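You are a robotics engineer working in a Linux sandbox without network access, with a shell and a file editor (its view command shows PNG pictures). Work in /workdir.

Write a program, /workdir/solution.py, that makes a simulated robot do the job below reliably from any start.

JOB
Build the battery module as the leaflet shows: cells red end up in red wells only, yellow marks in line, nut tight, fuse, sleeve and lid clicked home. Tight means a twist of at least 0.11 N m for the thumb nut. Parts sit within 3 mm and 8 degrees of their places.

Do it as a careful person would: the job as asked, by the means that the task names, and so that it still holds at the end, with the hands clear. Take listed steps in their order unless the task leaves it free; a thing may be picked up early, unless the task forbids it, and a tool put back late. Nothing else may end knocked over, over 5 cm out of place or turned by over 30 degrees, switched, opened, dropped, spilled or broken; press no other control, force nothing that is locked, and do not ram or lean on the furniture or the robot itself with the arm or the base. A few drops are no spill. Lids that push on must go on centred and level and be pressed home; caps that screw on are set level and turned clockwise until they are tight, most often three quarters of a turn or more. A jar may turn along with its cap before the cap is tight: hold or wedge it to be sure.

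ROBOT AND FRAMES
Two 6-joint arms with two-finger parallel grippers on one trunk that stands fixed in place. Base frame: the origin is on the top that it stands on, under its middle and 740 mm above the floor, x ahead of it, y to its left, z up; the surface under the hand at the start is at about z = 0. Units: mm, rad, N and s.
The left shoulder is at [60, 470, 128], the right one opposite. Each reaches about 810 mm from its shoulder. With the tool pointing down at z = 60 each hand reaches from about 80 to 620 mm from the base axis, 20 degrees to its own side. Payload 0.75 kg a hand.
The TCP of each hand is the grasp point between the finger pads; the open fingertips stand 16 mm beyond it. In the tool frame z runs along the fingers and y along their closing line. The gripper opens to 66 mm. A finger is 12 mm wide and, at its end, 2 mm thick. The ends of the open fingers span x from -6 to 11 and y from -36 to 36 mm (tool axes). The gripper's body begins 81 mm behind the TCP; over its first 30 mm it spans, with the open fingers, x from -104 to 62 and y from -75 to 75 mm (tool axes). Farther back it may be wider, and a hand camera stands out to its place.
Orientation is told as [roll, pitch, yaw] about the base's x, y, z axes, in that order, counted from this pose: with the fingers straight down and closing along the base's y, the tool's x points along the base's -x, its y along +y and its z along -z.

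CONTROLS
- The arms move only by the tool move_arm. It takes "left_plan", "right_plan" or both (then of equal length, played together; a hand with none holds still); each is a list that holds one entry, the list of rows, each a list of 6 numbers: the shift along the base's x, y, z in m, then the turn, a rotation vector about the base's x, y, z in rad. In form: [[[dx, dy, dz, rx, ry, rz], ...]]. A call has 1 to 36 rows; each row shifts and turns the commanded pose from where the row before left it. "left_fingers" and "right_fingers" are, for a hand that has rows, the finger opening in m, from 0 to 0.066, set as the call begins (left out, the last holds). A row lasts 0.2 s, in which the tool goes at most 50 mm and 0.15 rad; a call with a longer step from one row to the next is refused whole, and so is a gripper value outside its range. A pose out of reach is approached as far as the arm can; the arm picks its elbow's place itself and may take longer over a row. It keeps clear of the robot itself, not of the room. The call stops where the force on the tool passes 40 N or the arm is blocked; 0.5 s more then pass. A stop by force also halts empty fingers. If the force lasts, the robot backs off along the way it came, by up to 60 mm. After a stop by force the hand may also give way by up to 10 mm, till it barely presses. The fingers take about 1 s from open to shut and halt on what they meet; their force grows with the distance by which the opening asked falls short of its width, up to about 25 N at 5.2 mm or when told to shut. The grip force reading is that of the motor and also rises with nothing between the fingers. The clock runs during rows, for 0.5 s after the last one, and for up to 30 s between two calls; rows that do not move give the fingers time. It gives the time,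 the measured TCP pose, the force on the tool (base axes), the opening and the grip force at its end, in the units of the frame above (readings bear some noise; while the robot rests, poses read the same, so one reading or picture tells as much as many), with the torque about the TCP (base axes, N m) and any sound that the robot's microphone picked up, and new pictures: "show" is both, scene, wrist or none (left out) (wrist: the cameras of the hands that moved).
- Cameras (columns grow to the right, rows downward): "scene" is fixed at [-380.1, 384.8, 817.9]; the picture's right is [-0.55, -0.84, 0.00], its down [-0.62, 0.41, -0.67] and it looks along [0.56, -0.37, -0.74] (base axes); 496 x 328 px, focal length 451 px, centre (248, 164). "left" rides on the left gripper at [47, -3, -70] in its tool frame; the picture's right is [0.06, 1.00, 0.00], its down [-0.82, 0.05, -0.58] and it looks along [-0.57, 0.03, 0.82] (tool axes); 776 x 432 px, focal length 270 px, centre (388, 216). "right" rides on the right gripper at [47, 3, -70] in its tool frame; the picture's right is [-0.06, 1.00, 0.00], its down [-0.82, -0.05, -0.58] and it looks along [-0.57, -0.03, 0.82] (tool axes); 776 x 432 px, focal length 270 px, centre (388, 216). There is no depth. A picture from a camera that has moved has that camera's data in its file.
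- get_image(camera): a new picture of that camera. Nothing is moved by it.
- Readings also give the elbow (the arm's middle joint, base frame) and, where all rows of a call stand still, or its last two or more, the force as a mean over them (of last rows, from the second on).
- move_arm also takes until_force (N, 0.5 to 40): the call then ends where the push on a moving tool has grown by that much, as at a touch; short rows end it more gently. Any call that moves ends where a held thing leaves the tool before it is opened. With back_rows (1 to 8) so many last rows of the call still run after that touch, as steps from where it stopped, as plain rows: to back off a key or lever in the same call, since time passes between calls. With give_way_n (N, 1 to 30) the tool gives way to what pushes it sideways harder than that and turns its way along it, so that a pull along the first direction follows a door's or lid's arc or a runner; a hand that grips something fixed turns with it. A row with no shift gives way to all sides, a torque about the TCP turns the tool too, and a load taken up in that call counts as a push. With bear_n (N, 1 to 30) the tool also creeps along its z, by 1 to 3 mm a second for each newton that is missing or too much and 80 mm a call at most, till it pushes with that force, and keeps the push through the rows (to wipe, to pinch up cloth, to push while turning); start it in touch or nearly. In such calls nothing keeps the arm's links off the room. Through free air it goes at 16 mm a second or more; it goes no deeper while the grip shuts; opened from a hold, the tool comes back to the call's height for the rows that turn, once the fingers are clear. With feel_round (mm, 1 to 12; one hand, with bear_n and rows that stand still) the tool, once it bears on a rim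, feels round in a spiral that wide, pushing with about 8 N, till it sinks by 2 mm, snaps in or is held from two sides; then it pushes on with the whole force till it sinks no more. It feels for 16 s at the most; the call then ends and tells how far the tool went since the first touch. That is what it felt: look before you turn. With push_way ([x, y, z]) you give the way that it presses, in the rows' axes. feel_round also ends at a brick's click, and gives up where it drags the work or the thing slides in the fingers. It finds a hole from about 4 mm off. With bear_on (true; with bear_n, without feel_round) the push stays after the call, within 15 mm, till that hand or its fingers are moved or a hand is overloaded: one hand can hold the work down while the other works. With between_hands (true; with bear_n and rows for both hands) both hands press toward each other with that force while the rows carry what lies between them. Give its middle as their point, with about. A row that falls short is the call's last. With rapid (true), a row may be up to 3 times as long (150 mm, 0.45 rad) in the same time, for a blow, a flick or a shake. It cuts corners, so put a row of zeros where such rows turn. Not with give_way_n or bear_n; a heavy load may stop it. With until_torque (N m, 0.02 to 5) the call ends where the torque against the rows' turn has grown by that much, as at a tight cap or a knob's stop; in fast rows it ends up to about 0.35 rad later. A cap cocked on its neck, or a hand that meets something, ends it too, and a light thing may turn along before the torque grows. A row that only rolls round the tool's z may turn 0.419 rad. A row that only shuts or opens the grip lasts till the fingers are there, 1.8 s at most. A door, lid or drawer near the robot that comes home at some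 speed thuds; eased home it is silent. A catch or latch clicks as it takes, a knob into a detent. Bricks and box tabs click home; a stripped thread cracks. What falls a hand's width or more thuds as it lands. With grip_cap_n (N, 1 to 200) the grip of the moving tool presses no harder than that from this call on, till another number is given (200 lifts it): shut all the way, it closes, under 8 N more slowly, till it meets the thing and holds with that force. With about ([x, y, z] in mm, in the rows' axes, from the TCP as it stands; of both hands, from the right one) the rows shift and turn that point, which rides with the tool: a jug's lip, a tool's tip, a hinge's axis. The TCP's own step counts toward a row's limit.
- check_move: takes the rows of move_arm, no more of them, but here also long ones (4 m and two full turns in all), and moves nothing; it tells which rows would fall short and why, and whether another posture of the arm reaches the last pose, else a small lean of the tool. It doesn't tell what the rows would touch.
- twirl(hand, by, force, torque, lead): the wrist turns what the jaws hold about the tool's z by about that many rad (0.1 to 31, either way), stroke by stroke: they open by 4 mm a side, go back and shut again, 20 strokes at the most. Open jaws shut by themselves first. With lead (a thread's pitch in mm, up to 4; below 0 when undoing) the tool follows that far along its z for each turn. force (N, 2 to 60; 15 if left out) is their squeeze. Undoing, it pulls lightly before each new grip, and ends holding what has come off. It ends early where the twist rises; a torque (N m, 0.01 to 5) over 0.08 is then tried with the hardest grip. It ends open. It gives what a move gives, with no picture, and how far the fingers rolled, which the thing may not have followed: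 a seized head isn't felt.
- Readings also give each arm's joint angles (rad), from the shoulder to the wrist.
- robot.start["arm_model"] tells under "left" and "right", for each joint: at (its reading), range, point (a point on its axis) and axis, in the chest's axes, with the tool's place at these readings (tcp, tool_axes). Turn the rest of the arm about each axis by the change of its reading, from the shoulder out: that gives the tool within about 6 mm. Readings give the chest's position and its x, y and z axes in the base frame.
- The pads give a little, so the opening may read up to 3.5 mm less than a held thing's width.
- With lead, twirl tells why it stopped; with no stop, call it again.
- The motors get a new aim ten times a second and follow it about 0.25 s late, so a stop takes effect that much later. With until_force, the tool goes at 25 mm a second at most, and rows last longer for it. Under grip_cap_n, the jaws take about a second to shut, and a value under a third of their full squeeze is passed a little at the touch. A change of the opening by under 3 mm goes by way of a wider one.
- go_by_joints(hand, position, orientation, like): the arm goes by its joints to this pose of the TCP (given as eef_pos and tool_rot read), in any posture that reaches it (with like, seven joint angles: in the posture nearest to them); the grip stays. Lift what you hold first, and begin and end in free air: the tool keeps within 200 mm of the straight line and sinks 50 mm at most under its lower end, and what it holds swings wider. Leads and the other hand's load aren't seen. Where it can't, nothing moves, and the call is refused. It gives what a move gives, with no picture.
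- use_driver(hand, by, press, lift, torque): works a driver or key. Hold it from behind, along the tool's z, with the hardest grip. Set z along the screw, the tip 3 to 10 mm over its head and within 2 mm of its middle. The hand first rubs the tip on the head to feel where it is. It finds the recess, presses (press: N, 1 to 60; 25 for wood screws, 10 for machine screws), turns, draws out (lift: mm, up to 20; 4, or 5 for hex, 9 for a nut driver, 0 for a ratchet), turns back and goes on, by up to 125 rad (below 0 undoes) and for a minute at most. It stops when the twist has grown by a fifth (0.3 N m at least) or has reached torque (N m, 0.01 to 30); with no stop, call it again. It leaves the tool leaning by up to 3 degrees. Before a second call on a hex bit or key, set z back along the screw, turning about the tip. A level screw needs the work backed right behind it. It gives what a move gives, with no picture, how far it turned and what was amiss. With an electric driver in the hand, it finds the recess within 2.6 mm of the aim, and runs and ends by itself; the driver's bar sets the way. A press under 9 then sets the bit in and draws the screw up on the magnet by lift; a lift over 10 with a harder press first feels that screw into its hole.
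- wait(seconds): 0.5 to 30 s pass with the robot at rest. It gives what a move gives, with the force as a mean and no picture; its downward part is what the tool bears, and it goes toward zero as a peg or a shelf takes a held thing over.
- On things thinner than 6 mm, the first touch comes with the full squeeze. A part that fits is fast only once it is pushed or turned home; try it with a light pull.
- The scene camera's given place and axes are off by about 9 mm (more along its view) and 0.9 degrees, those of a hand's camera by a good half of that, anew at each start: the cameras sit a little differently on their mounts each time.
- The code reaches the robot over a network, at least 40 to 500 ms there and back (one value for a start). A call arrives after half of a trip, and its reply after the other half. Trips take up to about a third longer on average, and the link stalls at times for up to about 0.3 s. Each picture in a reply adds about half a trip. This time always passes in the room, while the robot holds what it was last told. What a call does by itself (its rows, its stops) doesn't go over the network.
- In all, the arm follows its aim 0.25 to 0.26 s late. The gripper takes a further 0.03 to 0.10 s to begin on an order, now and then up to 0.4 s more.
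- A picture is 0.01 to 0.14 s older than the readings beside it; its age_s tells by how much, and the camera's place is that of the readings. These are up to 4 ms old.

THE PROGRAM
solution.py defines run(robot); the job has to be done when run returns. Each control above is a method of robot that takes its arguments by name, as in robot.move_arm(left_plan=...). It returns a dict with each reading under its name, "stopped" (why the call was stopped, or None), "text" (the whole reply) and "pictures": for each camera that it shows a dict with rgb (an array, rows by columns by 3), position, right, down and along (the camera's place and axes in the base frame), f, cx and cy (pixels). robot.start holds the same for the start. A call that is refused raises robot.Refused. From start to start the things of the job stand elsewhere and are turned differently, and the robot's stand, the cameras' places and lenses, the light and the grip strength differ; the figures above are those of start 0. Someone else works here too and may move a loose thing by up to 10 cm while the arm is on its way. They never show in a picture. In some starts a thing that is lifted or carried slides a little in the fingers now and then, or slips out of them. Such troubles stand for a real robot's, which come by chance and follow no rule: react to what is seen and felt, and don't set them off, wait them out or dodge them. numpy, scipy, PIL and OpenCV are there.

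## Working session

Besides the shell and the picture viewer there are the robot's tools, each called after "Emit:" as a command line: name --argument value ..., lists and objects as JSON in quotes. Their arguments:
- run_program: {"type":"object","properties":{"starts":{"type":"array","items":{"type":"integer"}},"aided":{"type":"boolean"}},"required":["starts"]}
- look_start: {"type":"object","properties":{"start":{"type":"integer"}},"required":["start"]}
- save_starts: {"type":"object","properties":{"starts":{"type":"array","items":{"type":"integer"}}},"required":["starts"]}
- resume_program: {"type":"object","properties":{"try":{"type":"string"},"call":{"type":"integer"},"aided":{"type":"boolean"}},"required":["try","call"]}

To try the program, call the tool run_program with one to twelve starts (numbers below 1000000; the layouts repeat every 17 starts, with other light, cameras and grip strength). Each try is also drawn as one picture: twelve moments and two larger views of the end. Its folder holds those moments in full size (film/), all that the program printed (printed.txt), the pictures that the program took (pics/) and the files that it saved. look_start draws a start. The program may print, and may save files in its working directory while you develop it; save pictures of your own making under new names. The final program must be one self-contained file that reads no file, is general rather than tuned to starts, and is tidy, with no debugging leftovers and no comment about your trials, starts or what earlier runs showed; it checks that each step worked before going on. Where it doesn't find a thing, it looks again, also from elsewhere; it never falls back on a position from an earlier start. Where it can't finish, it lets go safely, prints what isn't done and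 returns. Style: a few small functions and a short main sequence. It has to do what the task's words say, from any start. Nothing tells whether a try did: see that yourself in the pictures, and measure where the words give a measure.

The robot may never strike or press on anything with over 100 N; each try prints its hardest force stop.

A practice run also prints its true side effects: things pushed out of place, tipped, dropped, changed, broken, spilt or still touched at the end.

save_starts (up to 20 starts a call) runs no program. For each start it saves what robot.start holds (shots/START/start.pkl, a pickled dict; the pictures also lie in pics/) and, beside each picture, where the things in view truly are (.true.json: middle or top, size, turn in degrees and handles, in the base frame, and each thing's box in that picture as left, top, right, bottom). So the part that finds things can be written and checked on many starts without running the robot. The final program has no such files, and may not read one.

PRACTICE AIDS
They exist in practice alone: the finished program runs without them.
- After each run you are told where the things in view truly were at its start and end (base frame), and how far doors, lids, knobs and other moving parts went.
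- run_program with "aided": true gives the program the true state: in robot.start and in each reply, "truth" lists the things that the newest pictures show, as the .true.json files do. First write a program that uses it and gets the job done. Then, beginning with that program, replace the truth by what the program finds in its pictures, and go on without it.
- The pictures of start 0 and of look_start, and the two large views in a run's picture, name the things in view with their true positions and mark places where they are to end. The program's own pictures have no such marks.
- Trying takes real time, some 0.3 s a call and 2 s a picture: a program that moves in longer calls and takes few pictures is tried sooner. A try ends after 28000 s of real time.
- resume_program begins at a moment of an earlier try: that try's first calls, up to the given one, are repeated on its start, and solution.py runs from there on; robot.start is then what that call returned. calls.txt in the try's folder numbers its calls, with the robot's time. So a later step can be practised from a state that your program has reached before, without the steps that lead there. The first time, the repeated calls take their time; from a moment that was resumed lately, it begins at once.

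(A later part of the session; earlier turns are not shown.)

View /workdir/runs/002_start1/pics/000_scene.png

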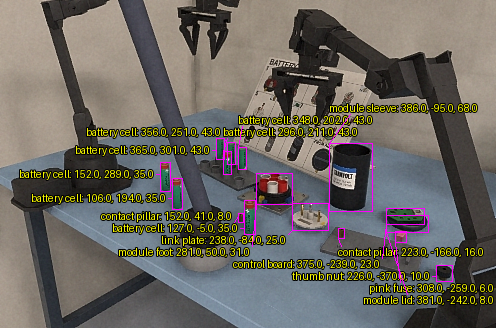

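```bash
cd /workdir; mkdir -p dev tmp; python3 -c "
import numpy, scipy, cv2, PIL; print(numpy.__version__, scipy.__version__, cv2.__version__, PIL.__version__)
import pkgutil; print([m.name for m in pkgutil.iter_modules() if 'site-packages' in str(m.module_finder)])
"
cat > dev/list.py <<'E'
import json,pickle,numpy as np,cv2
ims=[]
for s in range(17):
    st=pickle.load(open(f'shots/{s}/start.pkl','rb'))
    d=json.load(open(f'shots/{s}/pics/000_scene.true.json'))
    p=st['pictures']['scene']
    print('== start',s,'cam',p['position'],p['f'],st['pictures']['left']['f'],st['pictures']['right']['f'],'L',st['left_eef_pos'],'R',st['right_eef_pos'], st['arm_model']['left']['point'][0], st['chest position'])
    for t in d['things']:
        print('  ',t['name'],t['centre'],t['yaw'],t['tilt'],t['foot_top_z'], t['size'] if t['name']!='battery cell' else '')
    ims.append(p['rgb'])
ims.append(ims[0]*0)
for k in range(3):
    g=np.vstack([np.hstack(ims[k*6+r*2:k*6+r*2+2]) for r in range(3)])
    g=cv2.resize(g,None,fx=1.6,fy=1.6,interpolation=cv2.INTER_CUBIC)
    cv2.imwrite(f'tmp/scenes{k}.png',g[...,::-1])
E
python3 dev/list.py
```

```text
2.3.5 1.16.1 4.12.0 12.3.0
['OpenGL', 'PIL', 'absl', 'etils', 'fsspec', 'glfw', 'importlib_resources', 'mujoco', 'numpy', 'scipy', 'typing_extensions', 'zipp']
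== start 0 cam [-380.1  384.8  817.9] 450.6 270.4 270.4 L [279.2, 217.7, 296.2] R [286.7, -19.1, 219.8] [60.0, 470.0, -48.0] [0.0, -0.0, 128.1]
   battery cell [82.0, 242.0, 35.0] -32.0 0 [0.0, 70.0] 
   battery cell [245.0, 208.0, 43.0] -58.0 0 [8.0, 78.0] 
   battery cell [263.0, 278.0, 43.0] -58.0 180 [8.0, 78.0] 
   battery cell [272.0, 166.0, 43.0] -58.0 0 [8.0, 78.0] 
   battery cell [316.0, 193.0, 43.0] -58.0 180 [8.0, 78.0] 
   battery cell [105.0, 27.0, 35.0] -120.0 0 [0.0, 70.0] 
   battery cell [289.0, 236.0, 43.0] -58.0 180 [8.0, 78.0] 
   link plate [76.0, -181.0, 25.0] 12.0 0 [0.0, 50.0] [76.0, 76.0, 50.0]
   contact pillar [181.0, -215.0, 8.0] 57.0 0 [0.0, 16.0] [12.0, 12.0, 16.0]
   contact pillar [343.0, 54.0, 8.0] 147.0 0 [0.0, 16.0] [12.0, 12.0, 16.0]
   control board [304.0, -422.0, 8.0] -164.0 0 [0.0, 15.0] [74.0, 55.0, 15.0]
   pink fuse [443.0, -184.0, 12.0] -112.0 0 [0.0, 24.0] [12.0, 14.0, 24.0]
   module sleeve [329.0, -214.0, 68.0] -82.0 0 [0.0, 135.0] [86.0, 86.0, 135.0]
   module lid [388.0, -405.0, 8.0] 49.0 0 [0.0, 15.0] [86.0, 86.0, 15.0]
   module foot [231.0, -50.0, 31.0] -90.0 0 [8.0, 53.0] [86.0, 94.0, 45.0]
   cell board [281.0, 201.0, 11.0] -58.0 0 [0.0, 22.0] [200.0, 100.0, 22.0]
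== start 1 cam [-513.5 -526.4  490.4] 450.6 270.4 270.4 L [298.4, 294.2, 330.0] R [285.4, -23.0, 220.2] [60.0, 470.0, -48.0] [-0.1, -0.1, 128.0]
   battery cell [152.0, 289.0, 35.0] 97.0 0 [0.0, 70.0] 
   battery cell [106.0, 194.0, 35.0] -45.0 0 [0.0, 70.0] 
   battery cell [365.0, 301.0, 43.0] -100.0 180 [8.0, 78.0] 
   battery cell [296.0, 211.0, 43.0] -100.0 0 [8.0, 78.0] 
   battery cell [348.0, 202.0, 43.0] -100.0 180 [8.0, 78.0] 
   battery cell [127.0, -5.0, 35.0] -151.0 0 [0.0, 70.0] 
   battery cell [356.0, 251.0, 43.0] -100.0 180 [8.0, 78.0] 
   link plate [238.0, -84.0, 25.0] -3.0 0 [0.0, 50.0] [76.0, 76.0, 50.0]
   contact pillar [223.0, -166.0, 16.0] 155.0 0 [8.0, 24.0] [12.0, 12.0, 16.0]
   contact pillar [152.0, 41.0, 8.0] -97.0 0 [0.0, 16.0] [12.0, 12.0, 16.0]
   control board [375.0, -239.0, 23.0] -49.0 0 [15.0, 30.0] [74.0, 55.0, 15.0]
   thumb nut [226.0, -370.0, 10.0] -26.0 0 [0.0, 20.0] [25.0, 25.0, 20.0]
   pink fuse [308.0, -259.0, 6.0] 147.0 90 [0.0, 12.0] [12.0, 14.0, 24.0]
   module sleeve [386.0, -95.0, 68.0] -88.0 0 [0.0, 135.0] [86.0, 86.0, 135.0]
   module lid [381.0, -242.0, 8.0] -49.0 0 [0.0, 15.0] [86.0, 86.0, 15.0]
   module foot [281.0, 50.0, 31.0] -90.0 0 [8.0, 53.0] [86.0, 94.0, 45.0]
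== start 2 cam [-346.7 -515.2  677.9] 415.4 270.4 270.4 L [298.6, 338.5, 283.3] R [348.0, -45.5, 219.5] [60.0, 470.0, -48.0] [-0.2, -0.1, 127.9]
   battery cell [174.0, 366.0, 35.0] -21.0 0 [0.0, 70.0] 
   battery cell [298.0, 312.0, 43.0] -95.0 0 [8.0, 78.0] 
   battery cell [354.0, 356.0, 43.0] -95.0 180 [8.0, 78.0] 
   battery cell [127.0, 243.0, 35.0] 123.0 0 [0.0, 70.0] 
   battery cell [345.0, 257.0, 43.0] -95.0 180 [8.0, 78.0] 
   battery cell [189.0, 33.0, 35.0] 134.0 0 [0.0, 70.0] 
   battery cell [349.0, 307.0, 43.0] -95.0 180 [8.0, 78.0] 
   link plate [166.0, 154.0, 25.0] 106.0 0 [0.0, 50.0] [76.0, 76.0, 50.0]
   contact pillar [140.0, -324.0, 6.0] -19.0 90 [-2.0, 13.0] [12.0, 12.0, 16.0]
   contact pillar [190.0, -114.0, 6.0] -11.0 90 [-2.0, 13.0] [12.0, 12.0, 16.0]
   thumb nut [92.0, -16.0, 10.0] -157.0 0 [0.0, 20.0] [25.0, 25.0, 20.0]
   pink fuse [362.0, -301.0, 12.0] -164.0 0 [0.0, 24.0] [12.0, 14.0, 24.0]
   module sleeve [373.0, -83.0, 68.0] -70.0 0 [0.0, 135.0] [86.0, 86.0, 135.0]
   module lid [440.0, -207.0, 8.0] -75.0 0 [0.0, 15.0] [86.0, 86.0, 15.0]
   module foot [281.0, 50.0, 31.0] -90.0 0 [8.0, 53.0] [86.0, 94.0, 45.0]
   cell board [321.0, 284.0, 11.0] -95.0 0 [0.0, 22.0] [200.0, 100.0, 22.0]
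== start 3 cam [-261.9  527.1  816. ] 360.5 270.4 270.4 L [269.2, 394.5, 286.4] R [394.8, -470.0, 202.2] [60.0, 470.0, -48.0] [0.1, 0.2, 128.1]
   battery cell [60.0, 288.0, 35.0] 179.0 0 [0.0, 70.0] 
   battery cell [247.0, 250.0, 43.0] -77.0 0 [8.0, 78.0] 
   battery cell [287.0, 311.0, 43.0] -77.0 180 [8.0, 78.0] 
   battery cell [258.0, 202.0, 43.0] -77.0 0 [8.0, 78.0] 
   battery cell [309.0, 213.0, 43.0] -77.0 180 [8.0, 78.0] 
   battery cell [146.0, -65.0, 35.0] -111.0 0 [0.0, 70.0] 
   battery cell [298.0, 262.0, 43.0] -77.0 180 [8.0, 78.0] 
   link plate [28.0, 137.0, 25.0] 65.0 0 [0.0, 50.0] [76.0, 76.0, 50.0]
   control board [205.0, -362.0, 16.0] 2.0 18 [0.0, 31.0] [74.0, 55.0, 15.0]
   thumb nut [440.0, -373.0, 10.0] 86.0 0 [0.0, 20.0] [25.0, 25.0, 20.0]
   pink fuse [153.0, 29.0, 12.0] -116.0 0 [0.0, 24.0] [12.0, 14.0, 24.0]
   module sleeve [429.0, -134.0, 68.0] 166.0 0 [0.0, 135.0] [86.0, 86.0, 135.0]
   module lid [416.0, -249.0, 8.0] -89.0 0 [0.0, 15.0] [86.0, 86.0, 15.0]
   ring binder [610.0, -600.0, 159.0] -88.0 0 [0.0, 318.0] [78.0, 285.0, 318.0]
   pencil [643.0, -444.0, 89.0] -29.0 83 [4.0, 175.0] [172.0, 8.0, 8.0]
   pen [646.0, -475.0, 75.0] 29.0 83 [3.0, 146.0] [142.0, 12.0, 10.0]
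== start 4 cam [-453.4 -720.5 1072.7] 450.6 270.4 270.4 L [311.7, 167.5, 260.4] R [330.2, -122.7, 221.2] [60.0, 470.0, -48.0] [-0.1, -0.1, 128.1]
   battery cell [114.0, 324.0, 35.0] 66.0 0 [0.0, 70.0] 
   battery cell [345.0, 283.0, 43.0] -110.0 0 [8.0, 78.0] 
   battery cell [411.0, 312.0, 43.0] -110.0 180 [8.0, 78.0] 
   battery cell [328.0, 236.0, 43.0] -110.0 0 [8.0, 78.0] 
   battery cell [377.0, 218.0, 43.0] -110.0 180 [8.0, 78.0] 
   battery cell [178.0, 83.0, 35.0] 96.0 0 [0.0, 70.0] 
   battery cell [394.0, 265.0, 43.0] -110.0 180 [8.0, 78.0] 
   link plate [248.0, -146.0, 25.0] -2.0 0 [0.0, 50.0] [76.0, 76.0, 50.0]
   contact pillar [368.0, -396.0, 8.0] 122.0 0 [0.0, 16.0] [12.0, 12.0, 16.0]
   control board [486.0, -256.0, 23.0] -48.0 0 [15.0, 30.0] [74.0, 55.0, 15.0]
   thumb nut [163.0, 12.0, 10.0] -96.0 0 [0.0, 20.0] [25.0, 25.0, 20.0]
   pink fuse [185.0, -248.0, 12.0] -65.0 0 [0.0, 24.0] [12.0, 14.0, 24.0]
   module sleeve [407.0, -108.0, 68.0] -7.0 0 [0.0, 135.0] [86.0, 86.0, 135.0]
   module lid [494.0, -255.0, 8.0] -146.0 0 [0.0, 15.0] [86.0, 86.0, 15.0]
   module foot [281.0, 0.0, 31.0] -90.0 0 [8.0, 53.0] [86.0, 94.0, 45.0]
   cell board [361.0, 250.0, 11.0] -110.0 0 [0.0, 22.0] [200.0, 100.0, 22.0]
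== start 5 cam [-162.8  346.2  805.1] 450.6 270.4 270.4 L [349.3, 43.6, 219.5] R [395.3, -301.9, 222.1] [60.0, 470.0, -48.0] [-0.0, 0.0, 128.0]
   battery cell [216.0, 130.0, 35.0] -114.0 0 [0.0, 70.0] 
   battery cell [295.0, 60.0, 43.0] -86.0 0 [8.0, 78.0] 
   battery cell [344.0, 114.0, 43.0] -86.0 180 [8.0, 78.0] 
   battery cell [72.0, -85.0, 35.0] -143.0 0 [0.0, 70.0] 
   battery cell [351.0, 14.0, 43.0] -86.0 180 [8.0, 78.0] 
   battery cell [71.0, -221.0, 35.0] -19.0 0 [0.0, 70.0] 
   battery cell [347.0, 64.0, 43.0] -86.0 180 [8.0, 78.0] 
   link plate [161.0, -285.0, 25.0] 83.0 0 [0.0, 50.0] [76.0, 76.0, 50.0]
   contact pillar [424.0, -153.0, 8.0] 123.0 0 [0.0, 16.0] [12.0, 12.0, 16.0]
   contact pillar [332.0, -167.0, 8.0] 138.0 0 [0.0, 16.0] [12.0, 12.0, 16.0]
   control board [443.0, -425.0, 18.0] -110.0 23 [0.0, 35.0] [74.0, 55.0, 15.0]
   thumb nut [192.0, -589.0, 10.0] -119.0 0 [0.0, 20.0] [25.0, 25.0, 20.0]
   pink fuse [375.0, -129.0, 12.0] -150.0 0 [0.0, 24.0] [12.0, 14.0, 24.0]
   module sleeve [376.0, -316.0, 68.0] -97.0 0 [0.0, 135.0] [86.0, 86.0, 135.0]
   module lid [493.0, -441.0, 8.0] 84.0 0 [0.0, 15.0] [86.0, 86.0, 15.0]
   cell board [323.0, 37.0, 11.0] -86.0 0 [0.0, 22.0] [200.0, 100.0, 22.0]
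== start 6 cam [  -5.5  118.5 1031.2] 299.2 270.4 270.4 L [318.2, 155.6, 279.5] R [329.4, -125.4, 262.6] [60.0, 470.0, -48.0] [-0.1, 0.0, 128.2]
   battery cell [159.0, 250.0, 35.0] 174.0 0 [0.0, 70.0] 
   battery cell [267.0, 267.0, 43.0] -109.0 0 [8.0, 78.0] 
   battery cell [333.0, 297.0, 43.0] -109.0 180 [8.0, 78.0] 
   battery cell [251.0, 220.0, 43.0] -109.0 0 [8.0, 78.0] 
   battery cell [300.0, 203.0, 43.0] -109.0 180 [8.0, 78.0] 
   battery cell [391.0, -28.0, 35.0] 128.0 0 [0.0, 70.0] 
   battery cell [316.0, 250.0, 43.0] -109.0 180 [8.0, 78.0] 
   link plate [130.0, -77.0, 25.0] -97.0 0 [0.0, 50.0] [76.0, 76.0, 50.0]
   contact pillar [251.0, -114.0, 8.0] -150.0 0 [0.0, 16.0] [12.0, 12.0, 16.0]
   contact pillar [482.0, -241.0, 8.0] -123.0 0 [0.0, 16.0] [12.0, 12.0, 16.0]
   control board [173.0, -303.0, 8.0] -90.0 0 [0.0, 15.0] [74.0, 55.0, 15.0]
   thumb nut [202.0, -443.0, 10.0] -24.0 0 [0.0, 20.0] [25.0, 25.0, 20.0]
   pink fuse [339.0, -419.0, 12.0] -128.0 0 [0.0, 24.0] [12.0, 14.0, 24.0]
   module sleeve [440.0, -110.0, 68.0] -99.0 0 [0.0, 135.0] [86.0, 86.0, 135.0]
   module lid [409.0, -332.0, 8.0] -53.0 0 [0.0, 15.0] [86.0, 86.0, 15.0]
   module foot [281.0, 0.0, 31.0] -90.0 0 [8.0, 53.0] [86.0, 94.0, 45.0]
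== start 7 cam [-221.1 -669.1  855.3] 407.8 270.4 270.4 L [348.5, 57.2, 241.7] R [360.0, -211.1, 222.0] [60.0, 470.0, -48.0] [-0.0, 0.1, 128.0]
   battery cell [194.0, 124.0, 35.0] 136.0 0 [0.0, 70.0] 
   battery cell [336.0, 191.0, 43.0] -106.0 0 [8.0, 78.0] 
   battery cell [400.0, 224.0, 43.0] -106.0 180 [8.0, 78.0] 
   battery cell [322.0, 143.0, 43.0] -106.0 0 [8.0, 78.0] 
   battery cell [372.0, 128.0, 43.0] -106.0 180 [8.0, 78.0] 
   battery cell [228.0, 14.0, 35.0] -131.0 0 [0.0, 70.0] 
   battery cell [386.0, 176.0, 43.0] -106.0 180 [8.0, 78.0] 
   link plate [47.0, -123.0, 25.0] 21.0 0 [0.0, 50.0] [76.0, 76.0, 50.0]
   contact pillar [141.0, -50.0, 8.0] 127.0 0 [0.0, 16.0] [12.0, 12.0, 16.0]
   contact pillar [392.0, -238.0, 8.0] -38.0 0 [0.0, 16.0] [12.0, 12.0, 16.0]
   control board [308.0, -549.0, 8.0] 168.0 0 [0.0, 15.0] [74.0, 55.0, 15.0]
   thumb nut [176.0, -114.0, 10.0] -39.0 0 [0.0, 20.0] [25.0, 25.0, 20.0]
   pink fuse [218.0, -465.0, 20.0] -174.0 0 [8.0, 32.0] [12.0, 14.0, 24.0]
   module sleeve [305.0, -240.0, 68.0] 77.0 0 [0.0, 135.0] [86.0, 86.0, 135.0]
   module lid [455.0, -425.0, 8.0] -150.0 0 [0.0, 15.0] [86.0, 86.0, 15.0]
   module foot [281.0, -100.0, 31.0] -90.0 0 [8.0, 53.0] [86.0, 94.0, 45.0]
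== start 8 cam [-526.9 -885.  1344.6] 450.6 270.4 270.4 L [331.1, 255.5, 244.8] R [335.8, -104.2, 220.6] [60.0, 470.0, -48.0] [0.1, -0.0, 128.0]
   battery cell [198.0, 259.0, 35.0] -115.0 0 [0.0, 70.0] 
   battery cell [326.0, 245.0, 43.0] -103.0 0 [8.0, 78.0] 
   battery cell [388.0, 282.0, 43.0] -103.0 180 [8.0, 78.0] 
   battery cell [314.0, 196.0, 43.0] -103.0 0 [8.0, 78.0] 
   battery cell [365.0, 184.0, 43.0] -103.0 180 [8.0, 78.0] 
   battery cell [112.0, 24.0, 35.0] 97.0 0 [0.0, 70.0] 
   battery cell [376.0, 233.0, 43.0] -103.0 180 [8.0, 78.0] 
   link plate [169.0, -72.0, 25.0] 2.0 0 [0.0, 50.0] [76.0, 76.0, 50.0]
   contact pillar [296.0, -106.0, 8.0] -26.0 0 [0.0, 16.0] [12.0, 12.0, 16.0]
   contact pillar [417.0, -204.0, 8.0] 46.0 0 [0.0, 16.0] [12.0, 12.0, 16.0]
   control board [531.0, -246.0, 23.0] -107.0 0 [15.0, 30.0] [74.0, 55.0, 15.0]
   thumb nut [439.0, -322.0, 10.0] 99.0 0 [0.0, 20.0] [25.0, 25.0, 20.0]
   pink fuse [255.0, -113.0, 12.0] -103.0 0 [0.0, 24.0] [12.0, 14.0, 24.0]
   module sleeve [432.0, -21.0, 68.0] -4.0 0 [0.0, 135.0] [86.0, 86.0, 135.0]
   module lid [528.0, -245.0, 8.0] 31.0 0 [0.0, 15.0] [86.0, 86.0, 15.0]
   module foot [281.0, 0.0, 31.0] -90.0 0 [8.0, 53.0] [86.0, 94.0, 45.0]
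== start 9 cam [ -205.  -1340.7  1207.3] 450.6 270.4 270.4 L [323.1, 143.2, 221.3] R [329.9, -121.9, 221.0] [60.0, 470.0, -48.0] [-0.1, 0.0, 128.1]
   battery cell [65.0, 239.0, 35.0] -16.0 0 [0.0, 70.0] 
   battery cell [62.0, 83.0, 35.0] -37.0 0 [0.0, 70.0] 
   battery cell [223.0, 264.0, 43.0] -65.0 180 [8.0, 78.0] 
   battery cell [218.0, 151.0, 43.0] -65.0 0 [8.0, 78.0] 
   battery cell [265.0, 173.0, 43.0] -65.0 180 [8.0, 78.0] 
   battery cell [76.0, -133.0, 35.0] -134.0 0 [0.0, 70.0] 
   battery cell [244.0, 219.0, 43.0] -65.0 180 [8.0, 78.0] 
   link plate [-36.0, -192.0, 25.0] -129.0 0 [0.0, 50.0] [76.0, 76.0, 50.0]
   contact pillar [403.0, -274.0, 8.0] -61.0 0 [0.0, 16.0] [12.0, 12.0, 16.0]
   control board [373.0, -386.0, 20.0] -45.0 25 [-1.0, 40.0] [74.0, 55.0, 15.0]
   thumb nut [251.0, -487.0, 10.0] 123.0 0 [0.0, 20.0] [25.0, 25.0, 20.0]
   pink fuse [260.0, -364.0, 12.0] 104.0 0 [0.0, 24.0] [12.0, 14.0, 24.0]
   module sleeve [287.0, -167.0, 68.0] -20.0 0 [0.0, 135.0] [86.0, 86.0, 135.0]
   module lid [335.0, -413.0, 8.0] -86.0 0 [0.0, 15.0] [86.0, 86.0, 15.0]
   cell board [231.0, 185.0, 11.0] -65.0 0 [0.0, 22.0] [200.0, 100.0, 22.0]
   module foot [181.0, -50.0, 31.0] -90.0 0 [8.0, 53.0] [86.0, 94.0, 45.0]
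== start 10 cam [-309.7 -644.9 1209.8] 450.6 270.4 270.4 L [367.8, 197.3, 221.6] R [346.2, -58.9, 219.6] [60.0, 470.0, -48.0] [0.0, -0.1, 127.9]
   battery cell [125.0, 329.0, 35.0] -26.0 0 [0.0, 70.0] 
   battery cell [298.0, 241.0, 43.0] -64.0 0 [8.0, 78.0] 
   battery cell [322.0, 309.0, 43.0] -64.0 180 [8.0, 78.0] 
   battery cell [320.0, 196.0, 43.0] -64.0 0 [8.0, 78.0] 
   battery cell [367.0, 219.0, 43.0] -64.0 180 [8.0, 78.0] 
   battery cell [225.0, -107.0, 35.0] 64.0 0 [0.0, 70.0] 
   battery cell [344.0, 264.0, 43.0] -64.0 180 [8.0, 78.0] 
   link plate [116.0, 160.0, 25.0] -26.0 0 [0.0, 50.0] [76.0, 76.0, 50.0]
   control board [306.0, -202.0, 15.0] -165.0 11 [-1.0, 31.0] [74.0, 55.0, 15.0]
   thumb nut [328.0, -118.0, 10.0] 17.0 0 [0.0, 20.0] [25.0, 25.0, 20.0]
   pink fuse [122.0, -344.0, 12.0] 6.0 0 [0.0, 24.0] [12.0, 14.0, 24.0]
   module sleeve [441.0, -51.0, 68.0] -150.0 0 [0.0, 135.0] [86.0, 86.0, 135.0]
   module lid [368.0, -363.0, 8.0] -166.0 0 [0.0, 15.0] [86.0, 86.0, 15.0]
   module foot [281.0, 0.0, 31.0] -90.0 0 [8.0, 53.0] [86.0, 94.0, 45.0]
   cell board [332.0, 230.0, 11.0] -64.0 0 [0.0, 22.0] [200.0, 100.0, 22.0]
   parts board [245.0, -242.0, 8.0] -91.0 0 [0.0, 16.0] [180.0, 100.0, 16.0]
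== start 11 cam [216.8 501.1 881.5] 397.3 270.4 270.4 L [311.6, 168.1, 271.1] R [315.4, -157.6, 259.3] [60.0, 470.0, -48.0] [-0.1, 0.2, 128.0]
   battery cell [108.0, 156.0, 35.0] -46.0 0 [0.0, 70.0] 
   battery cell [171.0, 224.0, 35.0] -43.0 0 [0.0, 70.0] 
   battery cell [334.0, 236.0, 43.0] -74.0 180 [8.0, 78.0] 
   battery cell [312.0, 125.0, 43.0] -74.0 0 [8.0, 78.0] 
   battery cell [361.0, 140.0, 43.0] -74.0 180 [8.0, 78.0] 
   battery cell [247.0, -166.0, 35.0] -145.0 0 [0.0, 70.0] 
   battery cell [348.0, 188.0, 43.0] -74.0 180 [8.0, 78.0] 
   link plate [119.0, -216.0, 25.0] -22.0 0 [0.0, 50.0] [76.0, 76.0, 50.0]
   contact pillar [107.0, -33.0, 8.0] -152.0 0 [0.0, 16.0] [12.0, 12.0, 16.0]
   contact pillar [242.0, -224.0, 8.0] -170.0 0 [0.0, 16.0] [12.0, 12.0, 16.0]
   control board [231.0, -478.0, 13.0] 55.0 8 [-1.0, 27.0] [74.0, 55.0, 15.0]
   thumb nut [498.0, -441.0, 10.0] 106.0 0 [0.0, 20.0] [25.0, 25.0, 20.0]
   pink fuse [317.0, -177.0, 12.0] 53.0 0 [0.0, 24.0] [12.0, 14.0, 24.0]
   module sleeve [403.0, -180.0, 68.0] 14.0 0 [0.0, 135.0] [86.0, 86.0, 135.0]
   module lid [511.0, -322.0, 8.0] -87.0 0 [0.0, 15.0] [86.0, 86.0, 15.0]
   cell board [330.0, 157.0, 11.0] -74.0 0 [0.0, 22.0] [200.0, 100.0, 22.0]
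== start 12 cam [  30.5  -63.1 1125.7] 303.3 270.4 270.4 L [326.9, 131.9, 220.8] R [340.0, -89.3, 220.9] [60.0, 470.0, -48.0] [0.1, -0.1, 127.9]
   battery cell [90.0, 172.0, 35.0] 30.0 0 [0.0, 70.0] 
   battery cell [261.0, 236.0, 43.0] -86.0 0 [8.0, 78.0] 
   battery cell [309.0, 289.0, 43.0] -86.0 180 [8.0, 78.0] 
   battery cell [264.0, 186.0, 43.0] -86.0 0 [8.0, 78.0] 
   battery cell [316.0, 189.0, 43.0] -86.0 180 [8.0, 78.0] 
   battery cell [182.0, 37.0, 35.0] -109.0 0 [0.0, 70.0] 
   battery cell [312.0, 239.0, 43.0] -86.0 180 [8.0, 78.0] 
   link plate [143.0, -220.0, 25.0] 71.0 0 [0.0, 50.0] [76.0, 76.0, 50.0]
   contact pillar [475.0, -173.0, 8.0] 43.0 0 [0.0, 16.0] [12.0, 12.0, 16.0]
   contact pillar [301.0, -146.0, 8.0] 146.0 0 [0.0, 16.0] [12.0, 12.0, 16.0]
   control board [453.0, -367.0, 18.0] 66.0 22 [0.0, 37.0] [74.0, 55.0, 15.0]
   thumb nut [372.0, -494.0, 10.0] -107.0 0 [0.0, 20.0] [25.0, 25.0, 20.0]
   module sleeve [384.0, -196.0, 68.0] 8.0 0 [0.0, 135.0] [86.0, 86.0, 135.0]
   module lid [402.0, -361.0, 8.0] -98.0 0 [0.0, 15.0] [86.0, 86.0, 15.0]
   module foot [281.0, -50.0, 31.0] -90.0 0 [8.0, 53.0] [86.0, 94.0, 45.0]
   cell board [288.0, 212.0, 11.0] -86.0 0 [0.0, 22.0] [200.0, 100.0, 22.0]
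== start 13 cam [ -458.8 -1181.3  1216.1] 450.6 270.4 270.4 L [297.1, 192.3, 286.4] R [343.0, -75.5, 219.9] [60.0, 470.0, -48.0] [0.2, 0.1, 128.0]
   battery cell [163.0, 184.0, 35.0] -26.0 0 [0.0, 70.0] 
   battery cell [255.0, 244.0, 43.0] -91.0 0 [8.0, 78.0] 
   battery cell [308.0, 293.0, 43.0] -91.0 180 [8.0, 78.0] 
   battery cell [255.0, 194.0, 43.0] -91.0 0 [8.0, 78.0] 
   battery cell [307.0, 194.0, 43.0] -91.0 180 [8.0, 78.0] 
   battery cell [181.0, 83.0, 35.0] 172.0 0 [0.0, 70.0] 
   battery cell [307.0, 243.0, 43.0] -91.0 180 [8.0, 78.0] 
   link plate [374.0, 47.0, 25.0] -163.0 0 [0.0, 50.0] [76.0, 76.0, 50.0]
   control board [112.0, -37.0, 8.0] 156.0 0 [0.0, 15.0] [74.0, 55.0, 15.0]
   thumb nut [145.0, -151.0, 10.0] 55.0 0 [0.0, 20.0] [25.0, 25.0, 20.0]
   pink fuse [244.0, -167.0, 12.0] -170.0 0 [0.0, 24.0] [12.0, 14.0, 24.0]
   module sleeve [343.0, -171.0, 68.0] -108.0 0 [0.0, 135.0] [86.0, 86.0, 135.0]
   module lid [445.0, -338.0, 8.0] -12.0 0 [0.0, 15.0] [86.0, 86.0, 15.0]
   module foot [231.0, 0.0, 31.0] -90.0 0 [8.0, 53.0] [86.0, 94.0, 45.0]
   cell board [281.0, 219.0, 11.0] -91.0 0 [0.0, 22.0] [200.0, 100.0, 22.0]
   leaflet [556.0, 60.0, 133.0] -85.0 0 [0.0, 265.0] [420.0, 193.0, 265.0]
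== start 14 cam [-228.9   71.9 1440.5] 450.6 270.4 270.4 L [358.2, 215.0, 222.1] R [279.2, -70.0, 267.6] [60.0, 470.0, -48.0] [-0.0, -0.0, 127.9]
   battery cell [135.0, 316.0, 35.0] -58.0 0 [0.0, 70.0] 
   battery cell [128.0, 146.0, 35.0] -27.0 0 [0.0, 70.0] 
   battery cell [400.0, 241.0, 43.0] -109.0 180 [8.0, 78.0] 
   battery cell [318.0, 163.0, 43.0] -109.0 0 [8.0, 78.0] 
   battery cell [367.0, 146.0, 43.0] -109.0 180 [8.0, 78.0] 
   battery cell [194.0, -140.0, 35.0] 56.0 0 [0.0, 70.0] 
   battery cell [384.0, 194.0, 43.0] -109.0 180 [8.0, 78.0] 
   link plate [396.0, -75.0, 25.0] -83.0 0 [0.0, 50.0] [76.0, 76.0, 50.0]
   control board [585.0, -278.0, 16.0] 55.0 14 [-2.0, 34.0] [74.0, 55.0, 15.0]
   thumb nut [411.0, -366.0, 10.0] 83.0 0 [0.0, 20.0] [25.0, 25.0, 20.0]
   pink fuse [309.0, -192.0, 12.0] -37.0 0 [0.0, 24.0] [12.0, 14.0, 24.0]
   module sleeve [382.0, -238.0, 68.0] -85.0 0 [0.0, 135.0] [86.0, 86.0, 135.0]
   module lid [584.0, -343.0, 8.0] 8.0 0 [0.0, 15.0] [86.0, 86.0, 15.0]
   cell board [351.0, 178.0, 11.0] -109.0 0 [0.0, 22.0] [200.0, 100.0, 22.0]
   module foot [281.0, -50.0, 31.0] -90.0 0 [8.0, 53.0] [86.0, 94.0, 45.0]
   leaflet [607.0, 101.0, 133.0] -103.0 0 [0.0, 265.0] [420.0, 193.0, 265.0]
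== start 15 cam [-170.6 -510.4  901.4] 434.7 270.4 270.4 L [313.3, 402.1, 263.0] R [394.4, -470.4, 202.1] [60.0, 470.0, -48.0] [0.1, -0.0, 127.8]
   battery cell [132.0, 272.0, 35.0] -57.0 0 [0.0, 70.0] 
   battery cell [314.0, 390.0, 43.0] -88.0 0 [8.0, 78.0] 
   battery cell [364.0, 442.0, 43.0] -88.0 180 [8.0, 78.0] 
   battery cell [316.0, 340.0, 43.0] -88.0 0 [8.0, 78.0] 
   battery cell [368.0, 342.0, 43.0] -88.0 180 [8.0, 78.0] 
   battery cell [153.0, 154.0, 35.0] -39.0 0 [0.0, 70.0] 
   battery cell [366.0, 392.0, 43.0] -88.0 180 [8.0, 78.0] 
   link plate [277.0, -38.0, 25.0] -16.0 0 [0.0, 50.0] [76.0, 76.0, 50.0]
   contact pillar [54.0, 93.0, 8.0] 164.0 0 [0.0, 16.0] [12.0, 12.0, 16.0]
   contact pillar [351.0, 23.0, 8.0] 172.0 0 [0.0, 16.0] [12.0, 12.0, 16.0]
   control board [314.0, -254.0, 12.0] -163.0 6 [0.0, 24.0] [74.0, 55.0, 15.0]
   thumb nut [189.0, -250.0, 18.0] -38.0 0 [8.0, 28.0] [25.0, 25.0, 20.0]
   pink fuse [364.0, -43.0, 12.0] -153.0 0 [0.0, 24.0] [12.0, 14.0, 24.0]
   module sleeve [460.0, -32.0, 68.0] -50.0 0 [0.0, 135.0] [86.0, 86.0, 135.0]
   module lid [462.0, -197.0, 8.0] -118.0 0 [0.0, 15.0] [86.0, 86.0, 15.0]
   cell board [341.0, 366.0, 11.0] -88.0 0 [0.0, 22.0] [200.0, 100.0, 22.0]
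== start 16 cam [-208.  -382.4  941.4] 443.7 270.4 270.4 L [319.6, 433.5, 245.3] R [394.6, -469.1, 202.3] [60.0, 470.0, -48.0] [0.2, 0.1, 128.0]
   battery cell [264.0, 451.0, 35.0] 73.0 0 [0.0, 70.0] 
   battery cell [336.0, 301.0, 43.0] -99.0 0 [8.0, 78.0] 
   battery cell [395.0, 342.0, 43.0] -99.0 180 [8.0, 78.0] 
   battery cell [329.0, 251.0, 43.0] -99.0 0 [8.0, 78.0] 
   battery cell [380.0, 244.0, 43.0] -99.0 180 [8.0, 78.0] 
   battery cell [165.0, 168.0, 35.0] -140.0 0 [0.0, 70.0] 
   battery cell [388.0, 293.0, 43.0] -99.0 180 [8.0, 78.0] 
   link plate [414.0, 34.0, 25.0] -178.0 0 [0.0, 50.0] [76.0, 76.0, 50.0]
   contact pillar [239.0, -186.0, 6.0] 2.0 90 [-2.0, 13.0] [12.0, 12.0, 16.0]
   contact pillar [156.0, 69.0, 8.0] 27.0 0 [0.0, 16.0] [12.0, 12.0, 16.0]
   control board [292.0, -364.0, 18.0] 47.0 18 [-3.0, 39.0] [74.0, 55.0, 15.0]
   thumb nut [191.0, -252.0, 10.0] -68.0 0 [0.0, 20.0] [25.0, 25.0, 20.0]
   pink fuse [286.0, -208.0, 20.0] -45.0 0 [8.0, 32.0] [12.0, 14.0, 24.0]
   module sleeve [383.0, -90.0, 68.0] 103.0 0 [0.0, 135.0] [86.0, 86.0, 135.0]
   module lid [455.0, -277.0, 8.0] 143.0 0 [0.0, 15.0] [86.0, 86.0, 15.0]
   ring binder [660.0, -550.0, 159.0] -88.0 0 [0.0, 318.0] [78.0, 285.0, 318.0]
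```

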